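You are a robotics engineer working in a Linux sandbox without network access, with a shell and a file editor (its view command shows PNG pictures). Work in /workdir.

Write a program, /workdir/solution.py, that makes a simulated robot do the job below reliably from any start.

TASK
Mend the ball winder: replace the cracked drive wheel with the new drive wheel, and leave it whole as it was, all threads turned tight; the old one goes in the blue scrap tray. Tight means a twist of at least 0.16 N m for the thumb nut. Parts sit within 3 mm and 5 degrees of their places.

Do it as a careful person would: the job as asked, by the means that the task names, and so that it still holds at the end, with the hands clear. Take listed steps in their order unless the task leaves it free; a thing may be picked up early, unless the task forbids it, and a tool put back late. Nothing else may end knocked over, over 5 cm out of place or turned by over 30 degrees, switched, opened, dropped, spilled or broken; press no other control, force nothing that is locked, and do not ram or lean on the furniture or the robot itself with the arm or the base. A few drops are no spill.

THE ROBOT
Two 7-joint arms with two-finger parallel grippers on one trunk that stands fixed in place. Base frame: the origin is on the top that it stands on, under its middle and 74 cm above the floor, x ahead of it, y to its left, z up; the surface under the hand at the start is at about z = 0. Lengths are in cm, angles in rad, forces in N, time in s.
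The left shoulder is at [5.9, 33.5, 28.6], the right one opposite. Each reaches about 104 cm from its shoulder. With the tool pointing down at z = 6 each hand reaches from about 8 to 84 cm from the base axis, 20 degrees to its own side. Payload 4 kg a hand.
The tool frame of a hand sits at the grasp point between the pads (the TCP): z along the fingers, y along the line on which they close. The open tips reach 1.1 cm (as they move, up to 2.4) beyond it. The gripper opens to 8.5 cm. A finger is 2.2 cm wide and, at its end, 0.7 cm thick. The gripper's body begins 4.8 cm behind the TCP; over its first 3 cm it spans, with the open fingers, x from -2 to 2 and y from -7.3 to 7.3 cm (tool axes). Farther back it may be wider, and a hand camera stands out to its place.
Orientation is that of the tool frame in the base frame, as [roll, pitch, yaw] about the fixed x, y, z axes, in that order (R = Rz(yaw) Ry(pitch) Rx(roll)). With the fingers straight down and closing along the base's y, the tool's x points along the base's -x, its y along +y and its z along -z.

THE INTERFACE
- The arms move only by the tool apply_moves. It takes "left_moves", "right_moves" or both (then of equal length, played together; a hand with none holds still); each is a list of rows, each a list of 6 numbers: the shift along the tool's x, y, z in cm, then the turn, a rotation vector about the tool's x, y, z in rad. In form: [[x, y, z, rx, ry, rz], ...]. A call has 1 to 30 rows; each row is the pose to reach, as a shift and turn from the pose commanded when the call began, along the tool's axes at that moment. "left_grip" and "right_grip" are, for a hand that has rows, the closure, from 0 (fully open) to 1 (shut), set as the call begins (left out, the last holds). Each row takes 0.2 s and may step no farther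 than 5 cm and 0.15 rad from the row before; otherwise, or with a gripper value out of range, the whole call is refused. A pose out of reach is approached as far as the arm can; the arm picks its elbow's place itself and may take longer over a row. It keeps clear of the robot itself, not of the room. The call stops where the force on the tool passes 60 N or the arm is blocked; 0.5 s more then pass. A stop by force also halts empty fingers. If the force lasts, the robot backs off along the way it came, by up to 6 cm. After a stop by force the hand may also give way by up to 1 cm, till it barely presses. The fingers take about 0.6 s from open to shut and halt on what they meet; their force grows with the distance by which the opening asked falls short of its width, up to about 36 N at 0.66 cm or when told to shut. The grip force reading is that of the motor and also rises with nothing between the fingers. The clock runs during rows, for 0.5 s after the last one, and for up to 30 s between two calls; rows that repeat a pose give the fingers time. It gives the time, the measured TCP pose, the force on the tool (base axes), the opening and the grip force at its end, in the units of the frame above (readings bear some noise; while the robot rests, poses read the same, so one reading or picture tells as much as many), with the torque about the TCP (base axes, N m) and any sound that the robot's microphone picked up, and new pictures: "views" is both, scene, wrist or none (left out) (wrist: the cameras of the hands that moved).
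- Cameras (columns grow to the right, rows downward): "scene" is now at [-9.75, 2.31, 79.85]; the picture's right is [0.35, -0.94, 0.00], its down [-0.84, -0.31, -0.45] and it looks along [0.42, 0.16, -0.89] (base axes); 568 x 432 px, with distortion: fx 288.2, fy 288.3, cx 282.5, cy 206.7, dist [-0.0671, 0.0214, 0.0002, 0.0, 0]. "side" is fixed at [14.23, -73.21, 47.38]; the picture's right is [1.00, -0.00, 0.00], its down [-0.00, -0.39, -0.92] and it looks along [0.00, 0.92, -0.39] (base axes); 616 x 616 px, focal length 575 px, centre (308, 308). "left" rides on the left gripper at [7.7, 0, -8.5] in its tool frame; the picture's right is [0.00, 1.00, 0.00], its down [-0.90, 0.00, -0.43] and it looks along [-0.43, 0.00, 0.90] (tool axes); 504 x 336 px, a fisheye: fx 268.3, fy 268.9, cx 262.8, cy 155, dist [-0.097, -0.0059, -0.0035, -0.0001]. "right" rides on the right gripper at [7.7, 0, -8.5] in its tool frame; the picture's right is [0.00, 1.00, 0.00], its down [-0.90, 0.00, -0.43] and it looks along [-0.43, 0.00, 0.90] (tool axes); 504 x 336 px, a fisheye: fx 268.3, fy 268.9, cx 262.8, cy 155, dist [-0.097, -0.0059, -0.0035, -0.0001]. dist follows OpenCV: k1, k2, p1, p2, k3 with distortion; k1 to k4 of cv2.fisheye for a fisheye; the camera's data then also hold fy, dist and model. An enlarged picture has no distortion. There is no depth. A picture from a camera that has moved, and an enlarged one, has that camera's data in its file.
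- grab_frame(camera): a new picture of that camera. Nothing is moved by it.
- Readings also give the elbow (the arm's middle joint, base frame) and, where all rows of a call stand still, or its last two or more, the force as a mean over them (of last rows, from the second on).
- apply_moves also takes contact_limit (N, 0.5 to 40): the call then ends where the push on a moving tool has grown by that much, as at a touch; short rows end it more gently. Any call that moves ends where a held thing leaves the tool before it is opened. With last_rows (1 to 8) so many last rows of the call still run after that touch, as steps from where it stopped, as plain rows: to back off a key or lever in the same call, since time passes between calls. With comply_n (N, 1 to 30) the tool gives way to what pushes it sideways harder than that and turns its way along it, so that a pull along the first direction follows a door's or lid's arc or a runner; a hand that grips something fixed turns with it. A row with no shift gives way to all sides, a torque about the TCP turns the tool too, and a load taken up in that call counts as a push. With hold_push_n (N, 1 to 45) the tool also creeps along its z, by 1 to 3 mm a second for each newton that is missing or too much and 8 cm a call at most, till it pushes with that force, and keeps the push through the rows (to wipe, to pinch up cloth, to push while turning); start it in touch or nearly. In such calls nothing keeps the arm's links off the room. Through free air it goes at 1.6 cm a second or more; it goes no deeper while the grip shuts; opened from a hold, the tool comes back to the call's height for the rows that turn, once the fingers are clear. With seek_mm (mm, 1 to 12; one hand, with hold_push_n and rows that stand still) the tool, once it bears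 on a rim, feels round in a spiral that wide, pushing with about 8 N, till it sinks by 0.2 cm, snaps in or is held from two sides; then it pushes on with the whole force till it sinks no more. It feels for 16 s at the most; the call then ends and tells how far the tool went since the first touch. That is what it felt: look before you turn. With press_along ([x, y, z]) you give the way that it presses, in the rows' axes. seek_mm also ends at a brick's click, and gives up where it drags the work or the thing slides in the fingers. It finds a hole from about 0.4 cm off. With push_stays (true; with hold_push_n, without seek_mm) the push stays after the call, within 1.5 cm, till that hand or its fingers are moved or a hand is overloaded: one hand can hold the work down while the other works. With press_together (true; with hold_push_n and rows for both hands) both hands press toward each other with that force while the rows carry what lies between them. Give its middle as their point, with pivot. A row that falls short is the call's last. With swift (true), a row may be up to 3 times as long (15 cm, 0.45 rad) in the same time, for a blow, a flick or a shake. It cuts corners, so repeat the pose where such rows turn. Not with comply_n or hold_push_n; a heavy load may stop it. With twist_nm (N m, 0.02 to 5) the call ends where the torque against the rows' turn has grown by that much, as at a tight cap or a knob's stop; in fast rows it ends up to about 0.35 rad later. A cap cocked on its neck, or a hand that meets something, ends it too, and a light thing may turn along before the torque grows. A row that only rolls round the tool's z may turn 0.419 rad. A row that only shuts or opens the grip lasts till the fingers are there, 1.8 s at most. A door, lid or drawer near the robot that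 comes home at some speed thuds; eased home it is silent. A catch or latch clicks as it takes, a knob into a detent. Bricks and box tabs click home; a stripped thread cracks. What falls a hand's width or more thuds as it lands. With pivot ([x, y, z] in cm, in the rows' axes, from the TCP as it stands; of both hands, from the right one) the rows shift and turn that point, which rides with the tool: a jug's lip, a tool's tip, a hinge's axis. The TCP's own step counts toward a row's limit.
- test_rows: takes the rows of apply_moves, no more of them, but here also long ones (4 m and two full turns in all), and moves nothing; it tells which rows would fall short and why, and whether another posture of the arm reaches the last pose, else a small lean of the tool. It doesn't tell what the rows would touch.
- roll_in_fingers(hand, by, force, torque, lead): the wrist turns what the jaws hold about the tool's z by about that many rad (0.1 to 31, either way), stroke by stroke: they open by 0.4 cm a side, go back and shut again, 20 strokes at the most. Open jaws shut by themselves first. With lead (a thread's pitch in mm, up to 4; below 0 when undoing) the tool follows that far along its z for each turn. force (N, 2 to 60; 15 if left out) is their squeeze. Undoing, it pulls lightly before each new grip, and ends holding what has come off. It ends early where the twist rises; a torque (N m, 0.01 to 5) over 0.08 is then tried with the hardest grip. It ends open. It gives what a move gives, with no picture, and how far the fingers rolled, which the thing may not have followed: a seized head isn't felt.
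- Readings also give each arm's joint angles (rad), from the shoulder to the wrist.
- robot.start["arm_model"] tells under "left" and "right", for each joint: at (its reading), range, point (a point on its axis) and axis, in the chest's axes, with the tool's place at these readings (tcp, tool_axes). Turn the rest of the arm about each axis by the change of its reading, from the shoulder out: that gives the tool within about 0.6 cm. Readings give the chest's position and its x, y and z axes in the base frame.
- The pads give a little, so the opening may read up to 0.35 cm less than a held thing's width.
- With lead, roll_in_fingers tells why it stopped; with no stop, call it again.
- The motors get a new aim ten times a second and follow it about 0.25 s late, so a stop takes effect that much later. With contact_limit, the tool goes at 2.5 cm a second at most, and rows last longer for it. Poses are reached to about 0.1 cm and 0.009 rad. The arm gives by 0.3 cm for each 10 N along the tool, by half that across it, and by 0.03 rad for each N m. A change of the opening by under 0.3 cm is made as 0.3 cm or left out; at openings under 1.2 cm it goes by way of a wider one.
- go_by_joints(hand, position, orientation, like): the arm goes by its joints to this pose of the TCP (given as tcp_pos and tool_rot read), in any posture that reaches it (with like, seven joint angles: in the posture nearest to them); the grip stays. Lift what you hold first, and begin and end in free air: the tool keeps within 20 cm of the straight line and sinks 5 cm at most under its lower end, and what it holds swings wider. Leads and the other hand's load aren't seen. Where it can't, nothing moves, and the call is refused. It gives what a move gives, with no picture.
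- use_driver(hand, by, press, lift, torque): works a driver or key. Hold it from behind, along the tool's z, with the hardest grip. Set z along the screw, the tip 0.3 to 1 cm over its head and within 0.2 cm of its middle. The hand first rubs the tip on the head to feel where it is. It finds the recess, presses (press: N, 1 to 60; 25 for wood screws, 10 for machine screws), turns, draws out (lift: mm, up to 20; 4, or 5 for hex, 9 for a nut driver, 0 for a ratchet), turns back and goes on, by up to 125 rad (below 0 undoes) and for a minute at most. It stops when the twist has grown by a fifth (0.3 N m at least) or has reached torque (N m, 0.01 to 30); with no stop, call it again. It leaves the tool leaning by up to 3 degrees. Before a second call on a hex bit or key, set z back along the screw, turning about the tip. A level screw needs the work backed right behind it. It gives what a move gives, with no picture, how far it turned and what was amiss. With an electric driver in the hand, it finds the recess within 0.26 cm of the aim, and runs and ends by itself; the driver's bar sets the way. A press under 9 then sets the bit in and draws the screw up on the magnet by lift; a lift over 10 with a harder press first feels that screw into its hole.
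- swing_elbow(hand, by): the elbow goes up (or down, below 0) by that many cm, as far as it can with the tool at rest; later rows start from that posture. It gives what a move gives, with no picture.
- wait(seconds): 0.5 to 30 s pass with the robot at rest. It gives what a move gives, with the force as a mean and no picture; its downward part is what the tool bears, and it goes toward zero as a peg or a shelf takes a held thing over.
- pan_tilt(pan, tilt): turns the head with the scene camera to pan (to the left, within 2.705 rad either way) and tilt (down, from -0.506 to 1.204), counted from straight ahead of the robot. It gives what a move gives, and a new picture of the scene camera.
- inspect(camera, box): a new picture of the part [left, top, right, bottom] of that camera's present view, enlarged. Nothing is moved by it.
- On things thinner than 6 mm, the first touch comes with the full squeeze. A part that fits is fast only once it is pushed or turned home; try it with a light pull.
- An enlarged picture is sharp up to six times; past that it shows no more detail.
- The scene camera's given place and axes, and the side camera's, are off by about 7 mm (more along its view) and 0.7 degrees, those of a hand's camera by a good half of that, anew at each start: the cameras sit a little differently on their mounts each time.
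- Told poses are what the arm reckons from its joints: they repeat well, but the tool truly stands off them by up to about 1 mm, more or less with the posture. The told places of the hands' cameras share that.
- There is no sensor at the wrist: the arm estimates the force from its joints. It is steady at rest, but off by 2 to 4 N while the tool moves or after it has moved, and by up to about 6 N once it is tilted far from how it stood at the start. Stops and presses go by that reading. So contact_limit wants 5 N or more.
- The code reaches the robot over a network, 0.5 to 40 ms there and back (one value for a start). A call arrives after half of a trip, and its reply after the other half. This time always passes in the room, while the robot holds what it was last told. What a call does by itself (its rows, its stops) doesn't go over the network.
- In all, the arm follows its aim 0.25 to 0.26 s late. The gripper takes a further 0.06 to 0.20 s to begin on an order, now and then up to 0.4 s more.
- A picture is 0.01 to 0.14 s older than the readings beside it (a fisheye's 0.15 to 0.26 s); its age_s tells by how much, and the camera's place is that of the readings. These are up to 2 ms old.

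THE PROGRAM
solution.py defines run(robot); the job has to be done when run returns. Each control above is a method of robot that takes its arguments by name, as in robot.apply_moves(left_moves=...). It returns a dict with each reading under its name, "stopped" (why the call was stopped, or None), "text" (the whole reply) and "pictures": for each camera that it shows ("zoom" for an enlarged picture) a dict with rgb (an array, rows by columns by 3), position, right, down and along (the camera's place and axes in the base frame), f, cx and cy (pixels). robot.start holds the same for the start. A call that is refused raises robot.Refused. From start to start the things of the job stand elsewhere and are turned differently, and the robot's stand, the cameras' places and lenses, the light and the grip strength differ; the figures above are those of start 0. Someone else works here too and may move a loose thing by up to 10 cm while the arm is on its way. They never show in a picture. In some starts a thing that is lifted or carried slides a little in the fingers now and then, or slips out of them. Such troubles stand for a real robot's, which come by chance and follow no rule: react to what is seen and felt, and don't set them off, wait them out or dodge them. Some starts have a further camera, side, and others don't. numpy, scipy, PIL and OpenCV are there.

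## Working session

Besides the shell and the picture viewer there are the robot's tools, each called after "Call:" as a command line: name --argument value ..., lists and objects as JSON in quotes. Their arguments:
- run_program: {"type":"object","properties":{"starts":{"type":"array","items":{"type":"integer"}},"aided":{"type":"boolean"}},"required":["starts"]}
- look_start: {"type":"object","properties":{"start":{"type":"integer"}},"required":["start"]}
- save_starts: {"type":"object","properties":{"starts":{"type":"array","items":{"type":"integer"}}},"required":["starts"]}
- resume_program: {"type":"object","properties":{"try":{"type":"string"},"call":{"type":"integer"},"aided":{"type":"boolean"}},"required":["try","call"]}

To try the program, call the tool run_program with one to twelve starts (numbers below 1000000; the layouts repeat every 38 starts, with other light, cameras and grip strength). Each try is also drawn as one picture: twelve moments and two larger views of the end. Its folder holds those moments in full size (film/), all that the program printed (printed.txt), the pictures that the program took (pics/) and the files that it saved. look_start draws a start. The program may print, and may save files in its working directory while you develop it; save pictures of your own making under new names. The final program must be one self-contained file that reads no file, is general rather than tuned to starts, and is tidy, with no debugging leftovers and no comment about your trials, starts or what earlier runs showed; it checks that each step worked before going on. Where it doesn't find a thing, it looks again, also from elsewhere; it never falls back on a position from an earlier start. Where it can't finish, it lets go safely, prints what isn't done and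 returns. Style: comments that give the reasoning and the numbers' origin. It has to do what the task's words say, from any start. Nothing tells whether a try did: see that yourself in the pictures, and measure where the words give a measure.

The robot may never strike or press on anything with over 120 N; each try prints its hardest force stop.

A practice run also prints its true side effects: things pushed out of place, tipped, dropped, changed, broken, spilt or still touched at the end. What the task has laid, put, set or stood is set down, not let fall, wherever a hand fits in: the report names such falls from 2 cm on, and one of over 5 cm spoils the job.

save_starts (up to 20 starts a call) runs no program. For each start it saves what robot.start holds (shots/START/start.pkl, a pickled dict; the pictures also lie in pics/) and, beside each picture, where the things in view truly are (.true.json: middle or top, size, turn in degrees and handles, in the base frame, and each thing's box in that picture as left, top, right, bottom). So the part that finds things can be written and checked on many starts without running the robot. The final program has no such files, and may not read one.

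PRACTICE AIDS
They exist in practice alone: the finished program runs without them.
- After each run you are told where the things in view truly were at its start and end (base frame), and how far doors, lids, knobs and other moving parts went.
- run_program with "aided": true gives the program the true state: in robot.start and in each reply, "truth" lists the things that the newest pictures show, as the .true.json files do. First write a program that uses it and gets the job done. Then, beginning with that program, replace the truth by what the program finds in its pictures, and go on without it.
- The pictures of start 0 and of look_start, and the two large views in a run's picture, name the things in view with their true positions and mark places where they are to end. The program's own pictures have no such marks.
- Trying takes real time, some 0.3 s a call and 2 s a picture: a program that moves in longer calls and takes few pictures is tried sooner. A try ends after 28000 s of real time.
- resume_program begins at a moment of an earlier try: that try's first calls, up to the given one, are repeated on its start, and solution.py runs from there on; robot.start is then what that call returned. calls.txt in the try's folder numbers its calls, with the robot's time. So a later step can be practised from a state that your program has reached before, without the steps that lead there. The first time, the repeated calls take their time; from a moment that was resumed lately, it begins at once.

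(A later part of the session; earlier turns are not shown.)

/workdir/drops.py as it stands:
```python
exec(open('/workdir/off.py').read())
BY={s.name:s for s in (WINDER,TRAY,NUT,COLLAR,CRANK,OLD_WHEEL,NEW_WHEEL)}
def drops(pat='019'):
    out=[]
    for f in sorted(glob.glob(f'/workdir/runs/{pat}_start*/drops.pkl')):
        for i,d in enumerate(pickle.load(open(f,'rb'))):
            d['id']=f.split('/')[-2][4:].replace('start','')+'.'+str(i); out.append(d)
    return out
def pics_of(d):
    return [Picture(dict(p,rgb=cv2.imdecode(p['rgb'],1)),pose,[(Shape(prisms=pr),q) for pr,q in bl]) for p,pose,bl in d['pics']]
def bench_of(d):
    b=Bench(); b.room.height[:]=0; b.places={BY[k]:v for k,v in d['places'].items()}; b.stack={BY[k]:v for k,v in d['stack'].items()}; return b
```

Call:
run_program --starts '[152,153,154,155,156,157,158,159,160,161,166,171]' --aided true

```text
start 152: the program ran to its end; ended at 618 s after 494 calls; force stops 0; side effects: none; picture: runs/023_start152/film.png
truly, at the start (base frame, cm): ball winder base middle [21.0, 12.3, 6.9], turned -40.0 degrees; drive wheel middle [14.3, -16.3, 1.4], turned 150.0 degrees; crank middle [27.4, 6.8, 6.6], turned -40.0 degrees; collar middle [25.4, 8.5, 6.1], turned -40.0 degrees; thumb nut middle [25.4, 8.5, 7.2], turned -40.0 degrees; cracked drive wheel middle [25.4, 8.5, 4.2], turned -40.0 degrees; blue scrap tray top [20.2, 35.0, 0.4], turned -90.0 degrees; leaflet middle [52.1, 5.0, 13.3], turned -84.0 degrees; wound wool ball middle [46.5, 43.0, 3.2], turned -40.0 degrees; wound wool ball middle [28.5, 58.0, 3.2], turned -90.0 degrees; wound wool ball middle [55.5, 60.0, 3.2], turned 10.0 degrees; scrap tray middle [20.2, 35.0, 1.0], turned -90.0 degrees
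truly, at the end (base frame, cm): ball winder base middle [21.0, 12.1, 6.9], turned -41.0 degrees; drive wheel middle [25.3, 8.2, 4.2], turned 139.0 degrees; crank middle [27.3, 6.5, 6.6], turned -41.0 degrees; collar middle [25.4, 8.2, 6.1], turned -2.0 degrees; thumb nut middle [25.3, 8.3, 7.2], turned -55.0 degrees; cracked drive wheel middle [20.2, 35.1, 1.8], turned -74.0 degrees; blue scrap tray top [20.2, 35.0, 0.4], turned -90.0 degrees; wound wool ball middle [28.5, 58.0, 3.2], turned -90.0 degrees; wound wool ball middle [28.5, -48.0, 3.2], turned 60.0 degrees; wound wool ball middle [46.5, 43.0, 3.2], turned -40.0 degrees; scrap tray middle [20.2, 35.0, 1.0], turned -90.0 degrees; wound wool ball middle [55.5, 60.0, 3.2], turned 10.0 degrees
Trying again: the fingers have missed the new wheel.
Trying again: the new wheel has slipped out of the fingers.
The ball winder is mended.
calls 494 sim 617.8 real 709

start 153: the program ran to its end; ended at 488 s after 362 calls; force stops 0; side effects: none; picture: runs/023_start153/film.png
truly, at the start (base frame, cm): ball winder base middle [19.4, 1.9, 6.9], turned -138.0 degrees; drive wheel middle [19.9, -18.4, 1.4], turned -115.0 degrees; crank middle [13.2, -3.7, 6.6], turned -138.0 degrees; collar middle [15.1, -1.9, 6.1], turned -138.0 degrees; thumb nut middle [15.1, -1.9, 7.2], turned -138.0 degrees; cracked drive wheel middle [15.1, -1.9, 4.2], turned -138.0 degrees; blue scrap tray top [20.2, 25.0, 0.4], turned -90.0 degrees; leaflet middle [49.7, -6.6, 13.3], turned -72.0 degrees; wound wool ball middle [46.5, 33.0, 3.2], turned -40.0 degrees; scrap tray middle [20.2, 25.0, 1.0], turned -90.0 degrees; wound wool ball middle [46.5, -43.0, 3.2], turned 110.0 degrees
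truly, at the end (base frame, cm): ball winder base middle [19.3, 1.9, 6.9], turned -139.0 degrees; drive wheel middle [14.9, -1.9, 4.2], turned -139.0 degrees; crank middle [13.0, -3.7, 6.6], turned -139.0 degrees; collar middle [14.9, -1.9, 6.1], turned -57.0 degrees; thumb nut middle [15.0, -1.9, 7.2], turned 139.0 degrees; cracked drive wheel middle [20.4, 25.0, 1.8], turned 75.0 degrees; blue scrap tray top [20.2, 25.0, 0.4], turned -90.0 degrees; wound wool ball middle [28.5, -58.0, 3.2], turned 60.0 degrees; wound wool ball middle [28.5, 48.0, 3.2], turned -90.0 degrees; wound wool ball middle [46.5, 33.0, 3.2], turned -40.0 degrees; wound wool ball middle [55.5, 50.0, 3.2], turned 10.0 degrees; wound wool ball middle [46.5, -43.0, 3.2], turned 110.0 degrees; scrap tray middle [20.2, 25.0, 1.0], turned -90.0 degrees
The ball winder is mended.
calls 362 sim 488.0 real 569

start 154: the program ran to its end; ended at 557 s after 419 calls; force stops 0; side effects: none; picture: runs/023_start154/film.png
truly, at the start (base frame, cm): ball winder base middle [23.9, -20.8, 6.9], turned -170.0 degrees; drive wheel middle [22.7, -35.8, 1.4], turned 71.0 degrees; crank middle [15.6, -22.3, 6.6], turned -170.0 degrees; collar middle [18.2, -21.8, 6.1], turned -170.0 degrees; thumb nut middle [18.2, -21.8, 7.2], turned -170.0 degrees; cracked drive wheel middle [18.2, -21.8, 4.2], turned -170.0 degrees; blue scrap tray top [20.2, 5.0, 0.4], turned -90.0 degrees; leaflet middle [50.2, -20.7, 13.3], turned -97.0 degrees; wound wool ball middle [46.5, 13.0, 3.2], turned -40.0 degrees; wound wool ball middle [46.5, -63.0, 3.2], turned 110.0 degrees; wound wool ball middle [55.5, 30.0, 3.2], turned 10.0 degrees; wound wool ball middle [28.5, -78.0, 3.2], turned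 60.0 degrees
truly, at the end (base frame, cm): ball winder base middle [23.8, -20.7, 6.9], turned -170.0 degrees; drive wheel middle [18.2, -21.7, 4.2], turned 100.0 degrees; crank middle [15.5, -22.1, 6.6], turned -170.0 degrees; collar middle [18.2, -21.7, 6.1], turned -88.0 degrees; thumb nut middle [18.1, -21.7, 7.2], turned -179.0 degrees; cracked drive wheel middle [20.3, 5.1, 1.8], turned -45.0 degrees; blue scrap tray top [20.2, 5.0, 0.4], turned -90.0 degrees; wound wool ball middle [28.5, 28.0, 3.2], turned -90.0 degrees; wound wool ball middle [55.5, 30.0, 3.2], turned 10.0 degrees; wound wool ball middle [28.5, -78.0, 3.2], turned 60.0 degrees; wound wool ball middle [46.5, 13.0, 3.2], turned -40.0 degrees; wound wool ball middle [46.5, -63.0, 3.2], turned 110.0 degrees
The ball winder is mended.
calls 419 sim 557.3 real 646

start 155: the program ran to its end; ended at 599 s after 452 calls; force stops 0; side effects: none; picture: runs/023_start155/film.png
truly, at the start (base frame, cm): ball winder base middle [28.2, 9.6, 6.9], turned -99.0 degrees; drive wheel middle [21.2, -20.4, 1.4], turned 133.0 degrees; crank middle [26.8, 1.3, 6.6], turned -99.0 degrees; collar middle [27.3, 3.9, 6.1], turned -99.0 degrees; thumb nut middle [27.3, 3.9, 7.2], turned -99.0 degrees; cracked drive wheel middle [27.3, 3.9, 4.2], turned -99.0 degrees; blue scrap tray top [25.2, 40.0, 0.4], turned -90.0 degrees; leaflet middle [54.3, 17.0, 13.3], turned -90.0 degrees; scrap tray middle [25.2, 40.0, 1.0], turned -90.0 degrees; wound wool ball middle [51.5, 48.0, 3.2], turned -40.0 degrees; wound wool ball middle [51.5, -28.0, 3.2], turned 110.0 degrees
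truly, at the end (base frame, cm): ball winder base middle [28.2, 9.5, 6.9], turned -99.0 degrees; drive wheel middle [27.3, 3.9, 4.2], turned 171.0 degrees; crank middle [26.8, 1.3, 6.6], turned -99.0 degrees; collar middle [27.3, 3.9, 6.1], turned -101.0 degrees; thumb nut middle [27.3, 3.8, 7.2], turned -150.0 degrees; cracked drive wheel middle [25.5, 40.0, 1.8], turned 15.0 degrees; blue scrap tray top [25.2, 40.0, 0.4], turned -90.0 degrees; wound wool ball middle [33.5, 63.0, 3.2], turned -90.0 degrees; wound wool ball middle [33.5, -43.0, 3.2], turned 60.0 degrees; scrap tray middle [25.2, 40.0, 1.0], turned -90.0 degrees; sealed dye tub middle [35.5, -85.0, 4.2], turned -110.0 degrees; wound wool ball middle [51.5, 48.0, 3.2], turned -40.0 degrees
Trying again: the crank has slipped out of the fingers.
Trying again: the new wheel doesn't stay where I see it.
The ball winder is mended.
calls 452 sim 598.6 real 686

start 156: the program ran to its end; ended at 310 s after 227 calls; force stops 0; side effects: none; picture: runs/023_start156/film.png
truly, at the start (base frame, cm): ball winder base middle [26.8, -0.3, 6.9], turned -141.0 degrees; drive wheel middle [19.8, -26.9, 1.4], turned -101.0 degrees; crank middle [20.2, -5.5, 6.6], turned -141.0 degrees; collar middle [22.3, -3.9, 6.1], turned -141.0 degrees; thumb nut middle [22.3, -3.9, 7.2], turned -141.0 degrees; cracked drive wheel middle [22.3, -3.9, 4.2], turned -141.0 degrees; blue scrap tray top [25.2, 30.0, 0.4], turned -90.0 degrees; leaflet middle [59.7, -7.1, 13.3], turned -90.0 degrees; wound wool ball middle [51.5, -38.0, 3.2], turned 110.0 degrees; wound wool ball middle [51.5, 38.0, 3.2], turned -40.0 degrees; scrap tray middle [25.2, 30.0, 1.0], turned -90.0 degrees; wound wool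 ball middle [33.5, -53.0, 3.2], turned 60.0 degrees; wound wool ball middle [60.5, -55.0, 3.2], turned 160.0 degrees
truly, at the end (base frame, cm): ball winder base middle [26.7, -0.3, 6.9], turned -141.0 degrees; drive wheel middle [16.7, -35.3, 1.4], turned -101.0 degrees; crank middle [7.9, -13.6, 2.4], turned -165.0 degrees; collar middle [34.0, -12.0, 0.5], turned -126.0 degrees; thumb nut middle [25.1, -16.9, 0.7], turned 156.0 degrees; cracked drive wheel middle [25.2, 30.1, 1.8], turned -135.0 degrees; blue scrap tray top [25.2, 30.0, 0.4], turned -90.0 degrees; wound wool ball middle [33.5, 53.0, 3.2], turned -90.0 degrees; wound wool ball middle [33.5, -53.0, 3.2], turned 60.0 degrees; wound wool ball middle [51.5, 38.0, 3.2], turned -40.0 degrees; scrap tray middle [25.2, 30.0, 1.0], turned -90.0 degrees; wound wool ball middle [60.5, 55.0, 3.2], turned 10.0 degrees
Trying again: the fingers have missed the new wheel.
I had to stop: the new wheel lies where I can't grip it. Not done: put on the new wheel, put on the crank, put on the collar, put on the thumb nut, turn back the crank, tighten the thumb nut, check the cracked wheel.
calls 227 sim 310.0 real 359

start 157: the program ran to its end; ended at 483 s after 366 calls; force stops 0; side effects: none; picture: runs/023_start157/film.png
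truly, at the start (base frame, cm): ball winder base middle [12.5, 4.7, 6.9], turned 83.0 degrees; drive wheel middle [22.7, 33.5, 1.4], turned -6.0 degrees; crank middle [13.5, 13.0, 6.6], turned 83.0 degrees; collar middle [13.2, 10.4, 6.1], turned 83.0 degrees; thumb nut middle [13.2, 10.4, 7.2], turned 83.0 degrees; cracked drive wheel middle [13.2, 10.4, 4.2], turned 83.0 degrees; blue scrap tray top [4.8, -20.0, 0.4], turned 90.0 degrees
truly, at the end (base frame, cm): ball winder base middle [12.6, 4.7, 6.9], turned 83.0 degrees; drive wheel middle [13.4, 10.4, 4.2], turned 83.0 degrees; crank middle [13.7, 13.0, 6.6], turned 83.0 degrees; collar middle [13.3, 10.3, 6.1], turned 137.0 degrees; thumb nut middle [13.3, 10.4, 7.2], turned 121.0 degrees; cracked drive wheel middle [4.9, -20.0, 1.8], turned 121.0 degrees; blue scrap tray top [4.8, -20.0, 0.4], turned 90.0 degrees; wound wool ball middle [-3.5, 63.0, 3.2], turned -120.0 degrees
The ball winder is mended.
calls 366 sim 483.1 real 572

start 158: the program ran to its end; ended at 560 s after 442 calls; force stops 0; side effects: none; picture: runs/023_start158/film.png
truly, at the start (base frame, cm): ball winder base middle [13.0, -5.8, 6.9], turned -92.0 degrees; drive wheel middle [26.7, -46.4, 1.4], turned 140.0 degrees; crank middle [12.7, -14.2, 6.6], turned -92.0 degrees; collar middle [12.8, -11.6, 6.1], turned -92.0 degrees; thumb nut middle [12.8, -11.6, 7.2], turned -92.0 degrees; cracked drive wheel middle [12.8, -11.6, 4.2], turned -92.0 degrees; blue scrap tray top [25.2, 15.0, 0.4], turned -90.0 degrees; leaflet middle [58.6, -12.9, 13.3], turned -89.0 degrees; wound wool ball middle [51.5, -53.0, 3.2], turned 110.0 degrees; wound wool ball middle [33.5, -68.0, 3.2], turned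 60.0 degrees; scrap tray middle [25.2, 15.0, 1.0], turned -90.0 degrees; wound wool ball middle [60.5, -70.0, 3.2], turned 160.0 degrees
truly, at the end (base frame, cm): ball winder base middle [13.0, -5.8, 6.9], turned -92.0 degrees; drive wheel middle [12.8, -11.5, 4.2], turned 178.0 degrees; crank middle [12.7, -14.2, 6.6], turned -92.0 degrees; collar middle [12.7, -11.6, 6.1], turned -67.0 degrees; thumb nut middle [12.8, -11.6, 7.2], turned -36.0 degrees; cracked drive wheel middle [25.3, 15.0, 1.8], turned -45.0 degrees; blue scrap tray top [25.2, 15.0, 0.4], turned -90.0 degrees; wound wool ball middle [33.5, 38.0, 3.2], turned -90.0 degrees; wound wool ball middle [33.5, -68.0, 3.2], turned 60.0 degrees; wound wool ball middle [51.5, 23.0, 3.2], turned -40.0 degrees; wound wool ball middle [60.5, 40.0, 3.2], turned 10.0 degrees; scrap tray middle [25.2, 15.0, 1.0], turned -90.0 degrees; wound wool ball middle [51.5, -53.0, 3.2], turned 110.0 degrees
Trying again: the fingers have touched something over the crank.
The ball winder is mended.
calls 442 sim 560.4 real 646

start 159: the program ran to its end; ended at 545 s after 401 calls; force stops 0; side effects: none; picture: runs/023_start159/film.png
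truly, at the start (base frame, cm): ball winder base middle [25.8, -20.6, 6.9], turned -80.0 degrees; drive wheel middle [0.6, -20.8, 1.4], turned -148.0 degrees; crank middle [27.3, -28.8, 6.6], turned -80.0 degrees; collar middle [26.8, -26.2, 6.1], turned -80.0 degrees; thumb nut middle [26.8, -26.2, 7.2], turned -80.0 degrees; cracked drive wheel middle [26.8, -26.2, 4.2], turned -80.0 degrees; blue scrap tray top [20.2, 5.0, 0.4], turned -90.0 degrees; leaflet middle [54.4, -22.3, 13.3], turned -95.0 degrees; wound wool ball middle [46.5, 13.0, 3.2], turned -40.0 degrees; wound wool ball middle [46.5, -63.0, 3.2], turned 110.0 degrees; scrap tray middle [20.2, 5.0, 1.0], turned -90.0 degrees
truly, at the end (base frame, cm): ball winder base middle [25.8, -20.6, 6.9], turned -80.0 degrees; drive wheel middle [26.9, -26.3, 4.2], turned -170.0 degrees; crank middle [27.4, -28.9, 6.6], turned -80.0 degrees; collar middle [26.8, -26.2, 6.1], turned 27.0 degrees; thumb nut middle [26.8, -26.3, 7.2], turned -146.0 degrees; cracked drive wheel middle [20.4, 4.9, 1.8], turned -74.0 degrees; blue scrap tray top [20.2, 5.0, 0.4], turned -90.0 degrees; wound wool ball middle [28.5, 28.0, 3.2], turned -90.0 degrees; wound wool ball middle [55.5, 30.0, 3.2], turned 10.0 degrees; wound wool ball middle [28.5, -78.0, 3.2], turned 60.0 degrees; wound wool ball middle [46.5, 13.0, 3.2], turned -40.0 degrees; wound wool ball middle [46.5, -63.0, 3.2], turned 110.0 degrees
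Trying again: the fingers have missed the new wheel.
The ball winder is mended.
calls 401 sim 544.8 real 633

start 160: the program ran to its end; ended at 497 s after 359 calls; force stops 0; side effects: none; picture: runs/023_start160/film.png
truly, at the start (base frame, cm): ball winder base middle [17.5, -7.7, 6.9], turned -62.0 degrees; drive wheel middle [35.9, -26.1, 1.4], turned -115.0 degrees; crank middle [21.5, -15.1, 6.6], turned -62.0 degrees; collar middle [20.2, -12.8, 6.1], turned -62.0 degrees; thumb nut middle [20.2, -12.8, 7.2], turned -62.0 degrees; cracked drive wheel middle [20.2, -12.8, 4.2], turned -62.0 degrees; blue scrap tray top [25.2, 30.0, 0.4], turned -90.0 degrees; leaflet middle [51.5, 4.3, 13.3], turned -94.0 degrees; wound wool ball middle [51.5, -38.0, 3.2], turned 110.0 degrees; wound wool ball middle [33.5, -53.0, 3.2], turned 60.0 degrees; wound wool ball middle [60.5, -55.0, 3.2], turned 160.0 degrees
truly, at the end (base frame, cm): ball winder base middle [17.5, -7.7, 6.9], turned -63.0 degrees; drive wheel middle [20.1, -12.8, 4.2], turned 118.0 degrees; crank middle [21.3, -15.1, 6.6], turned -62.0 degrees; collar middle [20.1, -12.8, 6.1], turned -10.0 degrees; thumb nut middle [20.1, -12.8, 7.2], turned -129.0 degrees; cracked drive wheel middle [25.6, 29.9, 1.8], turned -15.0 degrees; blue scrap tray top [25.2, 30.0, 0.4], turned -90.0 degrees; wound wool ball middle [33.5, 53.0, 3.2], turned -90.0 degrees; wound wool ball middle [33.5, -53.0, 3.2], turned 60.0 degrees; wound wool ball middle [51.5, -38.0, 3.2], turned 110.0 degrees; wound wool ball middle [51.5, 38.0, 3.2], turned -40.0 degrees; scrap tray middle [25.2, 30.0, 1.0], turned -90.0 degrees; wound wool ball middle [60.5, -55.0, 3.2], turned 160.0 degrees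; wound wool ball middle [60.5, 55.0, 3.2], turned 10.0 degrees
The ball winder is mended.
calls 359 sim 497.5 real 605

start 161: the program ran to its end; ended at 490 s after 373 calls; force stops 0; side effects: none; picture: runs/023_start161/film.png
truly, at the start (base frame, cm): ball winder base middle [26.4, 13.9, 6.9], turned -97.0 degrees; drive wheel middle [19.5, -15.5, 1.4], turned 47.0 degrees; crank middle [25.4, 5.6, 6.6], turned -97.0 degrees; collar middle [25.7, 8.2, 6.1], turned -97.0 degrees; thumb nut middle [25.7, 8.2, 7.2], turned -97.0 degrees; cracked drive wheel middle [25.7, 8.2, 4.2], turned -97.0 degrees; blue scrap tray top [25.2, 40.0, 0.4], turned -90.0 degrees; wound wool ball middle [51.5, 48.0, 3.2], turned -40.0 degrees; leaflet middle [51.8, 4.9, 13.3], turned -93.0 degrees; wound wool ball middle [33.5, 63.0, 3.2], turned -90.0 degrees; scrap tray middle [25.2, 40.0, 1.0], turned -90.0 degrees; wound wool ball middle [60.5, 65.0, 3.2], turned 10.0 degrees; wound wool ball middle [51.5, -28.0, 3.2], turned 110.0 degrees
truly, at the end (base frame, cm): ball winder base middle [26.3, 13.9, 6.9], turned -98.0 degrees; drive wheel middle [25.5, 8.1, 4.2], turned -8.0 degrees; crank middle [25.1, 5.6, 6.6], turned -98.0 degrees; collar middle [25.5, 8.2, 6.1], turned -112.0 degrees; thumb nut middle [25.5, 8.2, 7.2], turned -30.0 degrees; cracked drive wheel middle [25.4, 40.0, 1.8], turned 15.0 degrees; blue scrap tray top [25.2, 40.0, 0.4], turned -90.0 degrees; wound wool ball middle [33.5, 63.0, 3.2], turned -90.0 degrees; wound wool ball middle [33.5, -43.0, 3.2], turned 60.0 degrees; scrap tray middle [25.2, 40.0, 1.0], turned -90.0 degrees; sealed dye tub middle [35.5, -85.0, 4.2], turned -110.0 degrees
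The ball winder is mended.
calls 373 sim 489.7 real 555

start 166: the program ran to its end; ended at 669 s after 496 calls; force stops 0; side effects: none; picture: runs/023_start166/film.png
truly, at the start (base frame, cm): ball winder base middle [15.0, 0.8, 6.9], turned 82.0 degrees; drive wheel middle [23.2, 22.8, 1.4], turned 141.0 degrees; crank middle [16.1, 9.1, 6.6], turned 82.0 degrees; collar middle [15.7, 6.5, 6.1], turned 82.0 degrees; thumb nut middle [15.7, 6.5, 7.2], turned 82.0 degrees; cracked drive wheel middle [15.7, 6.5, 4.2], turned 82.0 degrees; blue scrap tray top [4.8, -20.0, 0.4], turned 90.0 degrees
truly, at the end (base frame, cm): ball winder base middle [14.9, 0.7, 6.9], turned 83.0 degrees; drive wheel middle [15.6, 6.3, 4.2], turned 173.0 degrees; crank middle [15.9, 9.0, 6.6], turned 83.0 degrees; collar middle [15.5, 6.4, 6.1], turned 77.0 degrees; thumb nut middle [15.6, 6.4, 7.2], turned 78.0 degrees; cracked drive wheel middle [4.7, -20.0, 1.8], turned -119.0 degrees; blue scrap tray top [4.8, -20.0, 0.4], turned 90.0 degrees
Trying again: the fingers have missed the new wheel.
Trying again: the new wheel doesn't slide down the axle.
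Trying again: the new wheel has slipped out of the fingers.
The ball winder is mended.
calls 496 sim 669.1 real 734

start 171: the program ran to its end; ended at 583 s after 510 calls; force stops 0; side effects: none; picture: runs/023_start171/film.png
truly, at the start (base frame, cm): ball winder base middle [19.8, 2.4, 6.9], turned -149.0 degrees; drive wheel middle [8.7, -19.7, 1.4], turned 177.0 degrees; crank middle [12.6, -1.9, 6.6], turned -149.0 degrees; collar middle [14.9, -0.6, 6.1], turned -149.0 degrees; thumb nut middle [14.9, -0.6, 7.2], turned -149.0 degrees; cracked drive wheel middle [14.9, -0.6, 4.2], turned -149.0 degrees; blue scrap tray top [25.2, 30.0, 0.4], turned -90.0 degrees; leaflet middle [54.6, -2.6, 13.3], turned -82.0 degrees; wound wool ball middle [51.5, 38.0, 3.2], turned -40.0 degrees; wound wool ball middle [51.5, -38.0, 3.2], turned 110.0 degrees; scrap tray middle [25.2, 30.0, 1.0], turned -90.0 degrees
truly, at the end (base frame, cm): ball winder base middle [15.7, -3.5, 6.9], turned -148.0 degrees; drive wheel middle [10.8, -6.4, 4.2], turned 122.0 degrees; crank middle [33.7, -1.9, 2.4], turned -135.0 degrees; collar middle [26.5, -9.5, 0.5], turned -143.0 degrees; thumb nut middle [17.5, -13.0, 0.7], turned 170.0 degrees; cracked drive wheel middle [25.3, 30.2, 1.8], turned 165.0 degrees; blue scrap tray top [25.2, 30.0, 0.4], turned -90.0 degrees; wound wool ball middle [33.5, 53.0, 3.2], turned -90.0 degrees; wound wool ball middle [33.5, -53.0, 3.2], turned 60.0 degrees; wound wool ball middle [51.5, 38.0, 3.2], turned -40.0 degrees; scrap tray middle [25.2, 30.0, 1.0], turned -90.0 degrees; wound wool ball middle [60.5, 55.0, 3.2], turned 10.0 degrees
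Trying again: the crank has slipped out of the fingers.
Trying again: the cracked wheel has slipped out of the fingers.
Trying again: the crank has slipped out of the fingers.
Trying again: the crank has slipped out of the fingers.
I had to stop: I can't reach the crank. Not done: put on the crank, put on the collar, put on the thumb nut, turn back the crank, tighten the thumb nut, check the cracked wheel.
calls 510 sim 582.7 real 591
```

```bash
cd /workdir; ls src; sed -i 's/^OUT=\[\]/OUT=[]; DEBUG=False/' t_fall.py; for s in 156 171; do echo == $s; grep -v "hub_turned\|stroke\|seated\|note_hold\|fit_load\|grasp\|lower\|calibrate" runs/023_start$s/log.txt | sed '/Traceback/,$d' | cut -c1-215 | tail -$([ $s = 171 ] && echo 52 || echo 12); done
```

```text
a_vision.py
b_things.py
c_room.py
d_hand.py
e_scene.py
f_job.py
z_run.py
== 156
[187] choose new wheel left lean 0.11 0.11 to (22.29 -3.84 2.80 | -141.5 tilt 0.0)
[191] match new wheel (19.81 -26.93 -0.00 | -9.9 tilt 0.0) share 0.95 col 1.00 moved 0.05 true (19.80 -26.90 1.4 | -101 0)
[199] TROUBLE: the fingers have missed the new wheel
[202] choose new wheel left lean 0.11 0.11 to (22.29 -3.84 2.80 | -141.5 tilt 0.0)
[206] match new wheel (19.44 -27.03 -0.00 | -13.8 tilt 0.0) share 0.17 col 0.09 moved 0.38 true (16.70 -35.30 1.4 | -101 0)
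[206] match new wheel (19.41 -26.99 -0.00 | -13.6 tilt 0.0) share 0.17 col 0.09 moved 0.05 true (16.70 -35.30 1.4 | -101 0)
[214] fallen new wheel r16 2.10/0.43 (16.77 -35.40 -0.02 | 11.8 tilt 0.0) 2.07/0.40 (16.78 -35.38 -0.01 | -150.2 tilt 0.0) true (16.70 -35.30 1.4 | -101 0)
[222] fallen new wheel r3 2.56/0.93 (16.74 -35.32 0.02 | -10.2 tilt 0.0) 2.56/0.93 (16.74 -35.33 0.02 | -37.7 tilt 0.0) true (16.70 -35.30 1.4 | -101 0)
[222] choose new wheel NONE
[222] choose new wheel NONE
[222] choose new wheel NONE
[222] IMPASSE: the new wheel lies where I can't grip it
== 171
[237] choose cracked wheel right lean 0.00 0.00 to (24.63 29.74 0.40 | -165.0 tilt 0.0)
[241] match cracked wheel (8.00 12.54 0.00 | -89.7 tilt 0.0) share 0.94 col 1.00 moved 0.02 true (8.00 12.50 1.4 | 179 0)
[256] match scrap tray (25.27 30.16 0.00 | -0.3 tilt 0.0) share 0.96 col 0.77 moved 0.76 true (25.20 30.00 0.4 | -90 )
[264] match cracked wheel (25.28 30.20 0.40 | -104.7 tilt 0.0) share 0.93 col 0.76 moved 0.01 true (25.30 30.20 1.8 | 165 0)
[264] ===== put_on new wheel
[269] choose new wheel left lean 0.33 0.33 to (14.84 -0.54 2.80 | -59.2 tilt 0.0)
[273] match new wheel (8.69 -19.74 0.00 | 2.5 tilt 0.0) share 0.95 col 1.00 moved 0.44 true (8.70 -19.70 1.4 | 177 0)
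[287] match ball winder (13.19 -2.93 0.00 | -157.4 tilt 0.0) share 0.14 col 0.51 moved 2.90 true (10.78 -6.57 6.9 | -148 0)
[287] match ball winder (13.22 -4.95 0.00 | -146.1 tilt 0.0) share 0.15 col 0.60 moved 2.02 true (10.78 -6.57 6.9 | -148 0)
[288] match ball winder (10.77 -6.52 0.00 | -148.6 tilt 0.0) share 0.70 col 0.78 moved 7.23 true (10.78 -6.57 6.9 | -148 0)
[293] match ball winder (10.92 -6.72 0.00 | -147.3 tilt 0.0) share 0.52 col 0.80 moved 0.25 true (10.78 -6.57 6.9 | -148 0)
[293] match ball winder (10.92 -6.72 0.00 | -147.3 tilt 0.0) share 0.51 col 0.80 moved 0.00 true (10.78 -6.57 6.9 | -148 0)
[296]    apply_moves stopped: stopped in row 5 (left hand): the force on the tool changed by as much as was asked; the commanded pose now lies on the row's line, as far along as th
[297]    apply_moves stopped: stopped in row 5 (left hand): it sank and bears again, or is held from two sides; the commanded pose is now the measured one
[297] slide_on (10.81 -6.51 2.81 | -57.4 tilt 0.1) [0.4, -0.3, 0.2]
[301] match ball winder (10.81 -6.52 0.00 | -148.6 tilt 0.0) share 0.66 col 0.73 moved 0.23 true (10.78 -6.57 6.9 | -148 0)
[301] ===== put_on crank
[301] choose crank NONE
[302] choose crank left lean 0.00 0.00 to (36.00 -15.50 0.00 | -165.0 tilt 0.0)
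[306] match crank (25.74 -20.15 0.00 | -134.6 tilt 0.0) share 0.86 col 0.84 moved 0.04 true (25.77 -20.13 2.4 | -135 0)
[328] match crank (36.02 -15.52 0.00 | -119.7 tilt 0.0) share 0.90 col 0.86 moved 0.05 true (36.03 -15.51 2.4 | -120 0)
[328] choose crank NONE
[329] choose crank left lean 0.00 0.00 to (35.50 -4.00 0.00 | -105.0 tilt 0.0)
[333] match crank (36.03 -15.51 0.00 | -119.8 tilt 0.0) share 0.84 col 0.87 moved 0.02 true (36.03 -15.51 2.4 | -120 0)
[345]    apply_moves stopped: stopped in row 1 (left hand): the held thing left the tool; the commanded pose is now the measured one
[345] TROUBLE: the crank has slipped out of the fingers
[355] fallen crank r16 2.09/0.65 (36.30 -15.78 -0.03 | -123.4 tilt 0.0) 1.31/0.32 (51.00 -8.82 3.16 | -51.3 tilt 90.4) true (36.24 -15.78 2.4 | -123 0)
[363] fallen crank r4 2.24/0.86 (36.28 -15.78 -0.07 | -123.1 tilt 0.0) 2.24/0.86 (36.28 -15.78 -0.07 | -123.1 tilt 0.0) true (36.24 -15.78 2.4 | -123 0)
[363] choose crank NONE
[364] choose crank left lean 0.00 0.00 to (35.50 -4.00 0.00 | -105.0 tilt 0.0)
[368] match crank (36.30 -15.81 0.00 | -123.0 tilt 0.0) share 0.83 col 0.86 moved 0.04 true (36.24 -15.78 2.4 | -123 0)
[380]    apply_moves stopped: stopped in row 1 (left hand): the held thing left the tool; the commanded pose is now the measured one
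[380] TROUBLE: the crank has slipped out of the fingers
[390] fallen crank r16 2.14/0.71 (36.23 -15.96 -0.05 | -122.7 tilt 0.0) 1.10/0.18 (44.80 -0.55 4.00 | -42.2 tilt 83.9) true (36.24 -15.98 2.4 | -123 0)
[398] fallen crank r4 2.24/0.87 (36.26 -16.00 -0.03 | -122.7 tilt 0.0) 2.24/0.87 (36.26 -16.00 -0.03 | -122.7 tilt 0.0) true (36.24 -15.98 2.4 | -123 0)
[398] choose crank NONE
[399] choose crank left lean 0.00 0.00 to (36.00 -5.00 0.00 | -120.0 tilt 0.0)
[403] match crank (36.24 -15.97 0.00 | -122.7 tilt 0.0) share 0.85 col 0.86 moved 0.04 true (36.24 -15.98 2.4 | -123 0)
[425] match crank (36.00 -4.93 0.00 | -120.2 tilt 0.0) share 0.88 col 0.87 moved 0.02 true (36.03 -4.91 2.4 | -120 0)
[425] choose crank NONE
[426] choose crank left lean 0.00 0.00 to (31.00 -20.00 0.00 | 0.0 tilt 0.0)
[430] match crank (35.99 -4.95 0.00 | -120.2 tilt 0.0) share 0.86 col 0.88 moved 0.02 true (36.03 -4.91 2.4 | -120 0)
[452] match crank (30.95 -20.02 0.00 | -134.8 tilt 0.0) share 0.88 col 0.83 moved 0.03 true (30.97 -19.93 2.4 | -135 0)
[452] choose crank NONE
[453] choose crank left lean 0.00 0.00 to (36.50 -10.50 0.00 | -135.0 tilt 0.0)
[457] match crank (30.95 -20.00 0.00 | -134.8 tilt 0.0) share 0.85 col 0.84 moved 0.01 true (30.97 -19.93 2.4 | -135 0)
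[478] match crank (36.55 -10.49 0.00 | -119.9 tilt 0.0) share 0.85 col 0.88 moved 0.02 true (36.53 -10.41 2.4 | -120 0)
[478] choose crank NONE
[479] choose crank left lean 0.00 0.00 to (35.50 0.00 0.00 | -135.0 tilt 0.0)
[483] match crank (36.55 -10.50 0.00 | -119.8 tilt 0.0) share 0.84 col 0.88 moved 0.01 true (36.53 -10.41 2.4 | -120 0)
[505] match crank (35.54 -0.06 0.00 | -135.3 tilt 0.0) share 0.88 col 0.86 moved 0.02 true (35.57 -0.03 2.4 | -135 0)
[505] IMPASSE: I can't reach the crank
```

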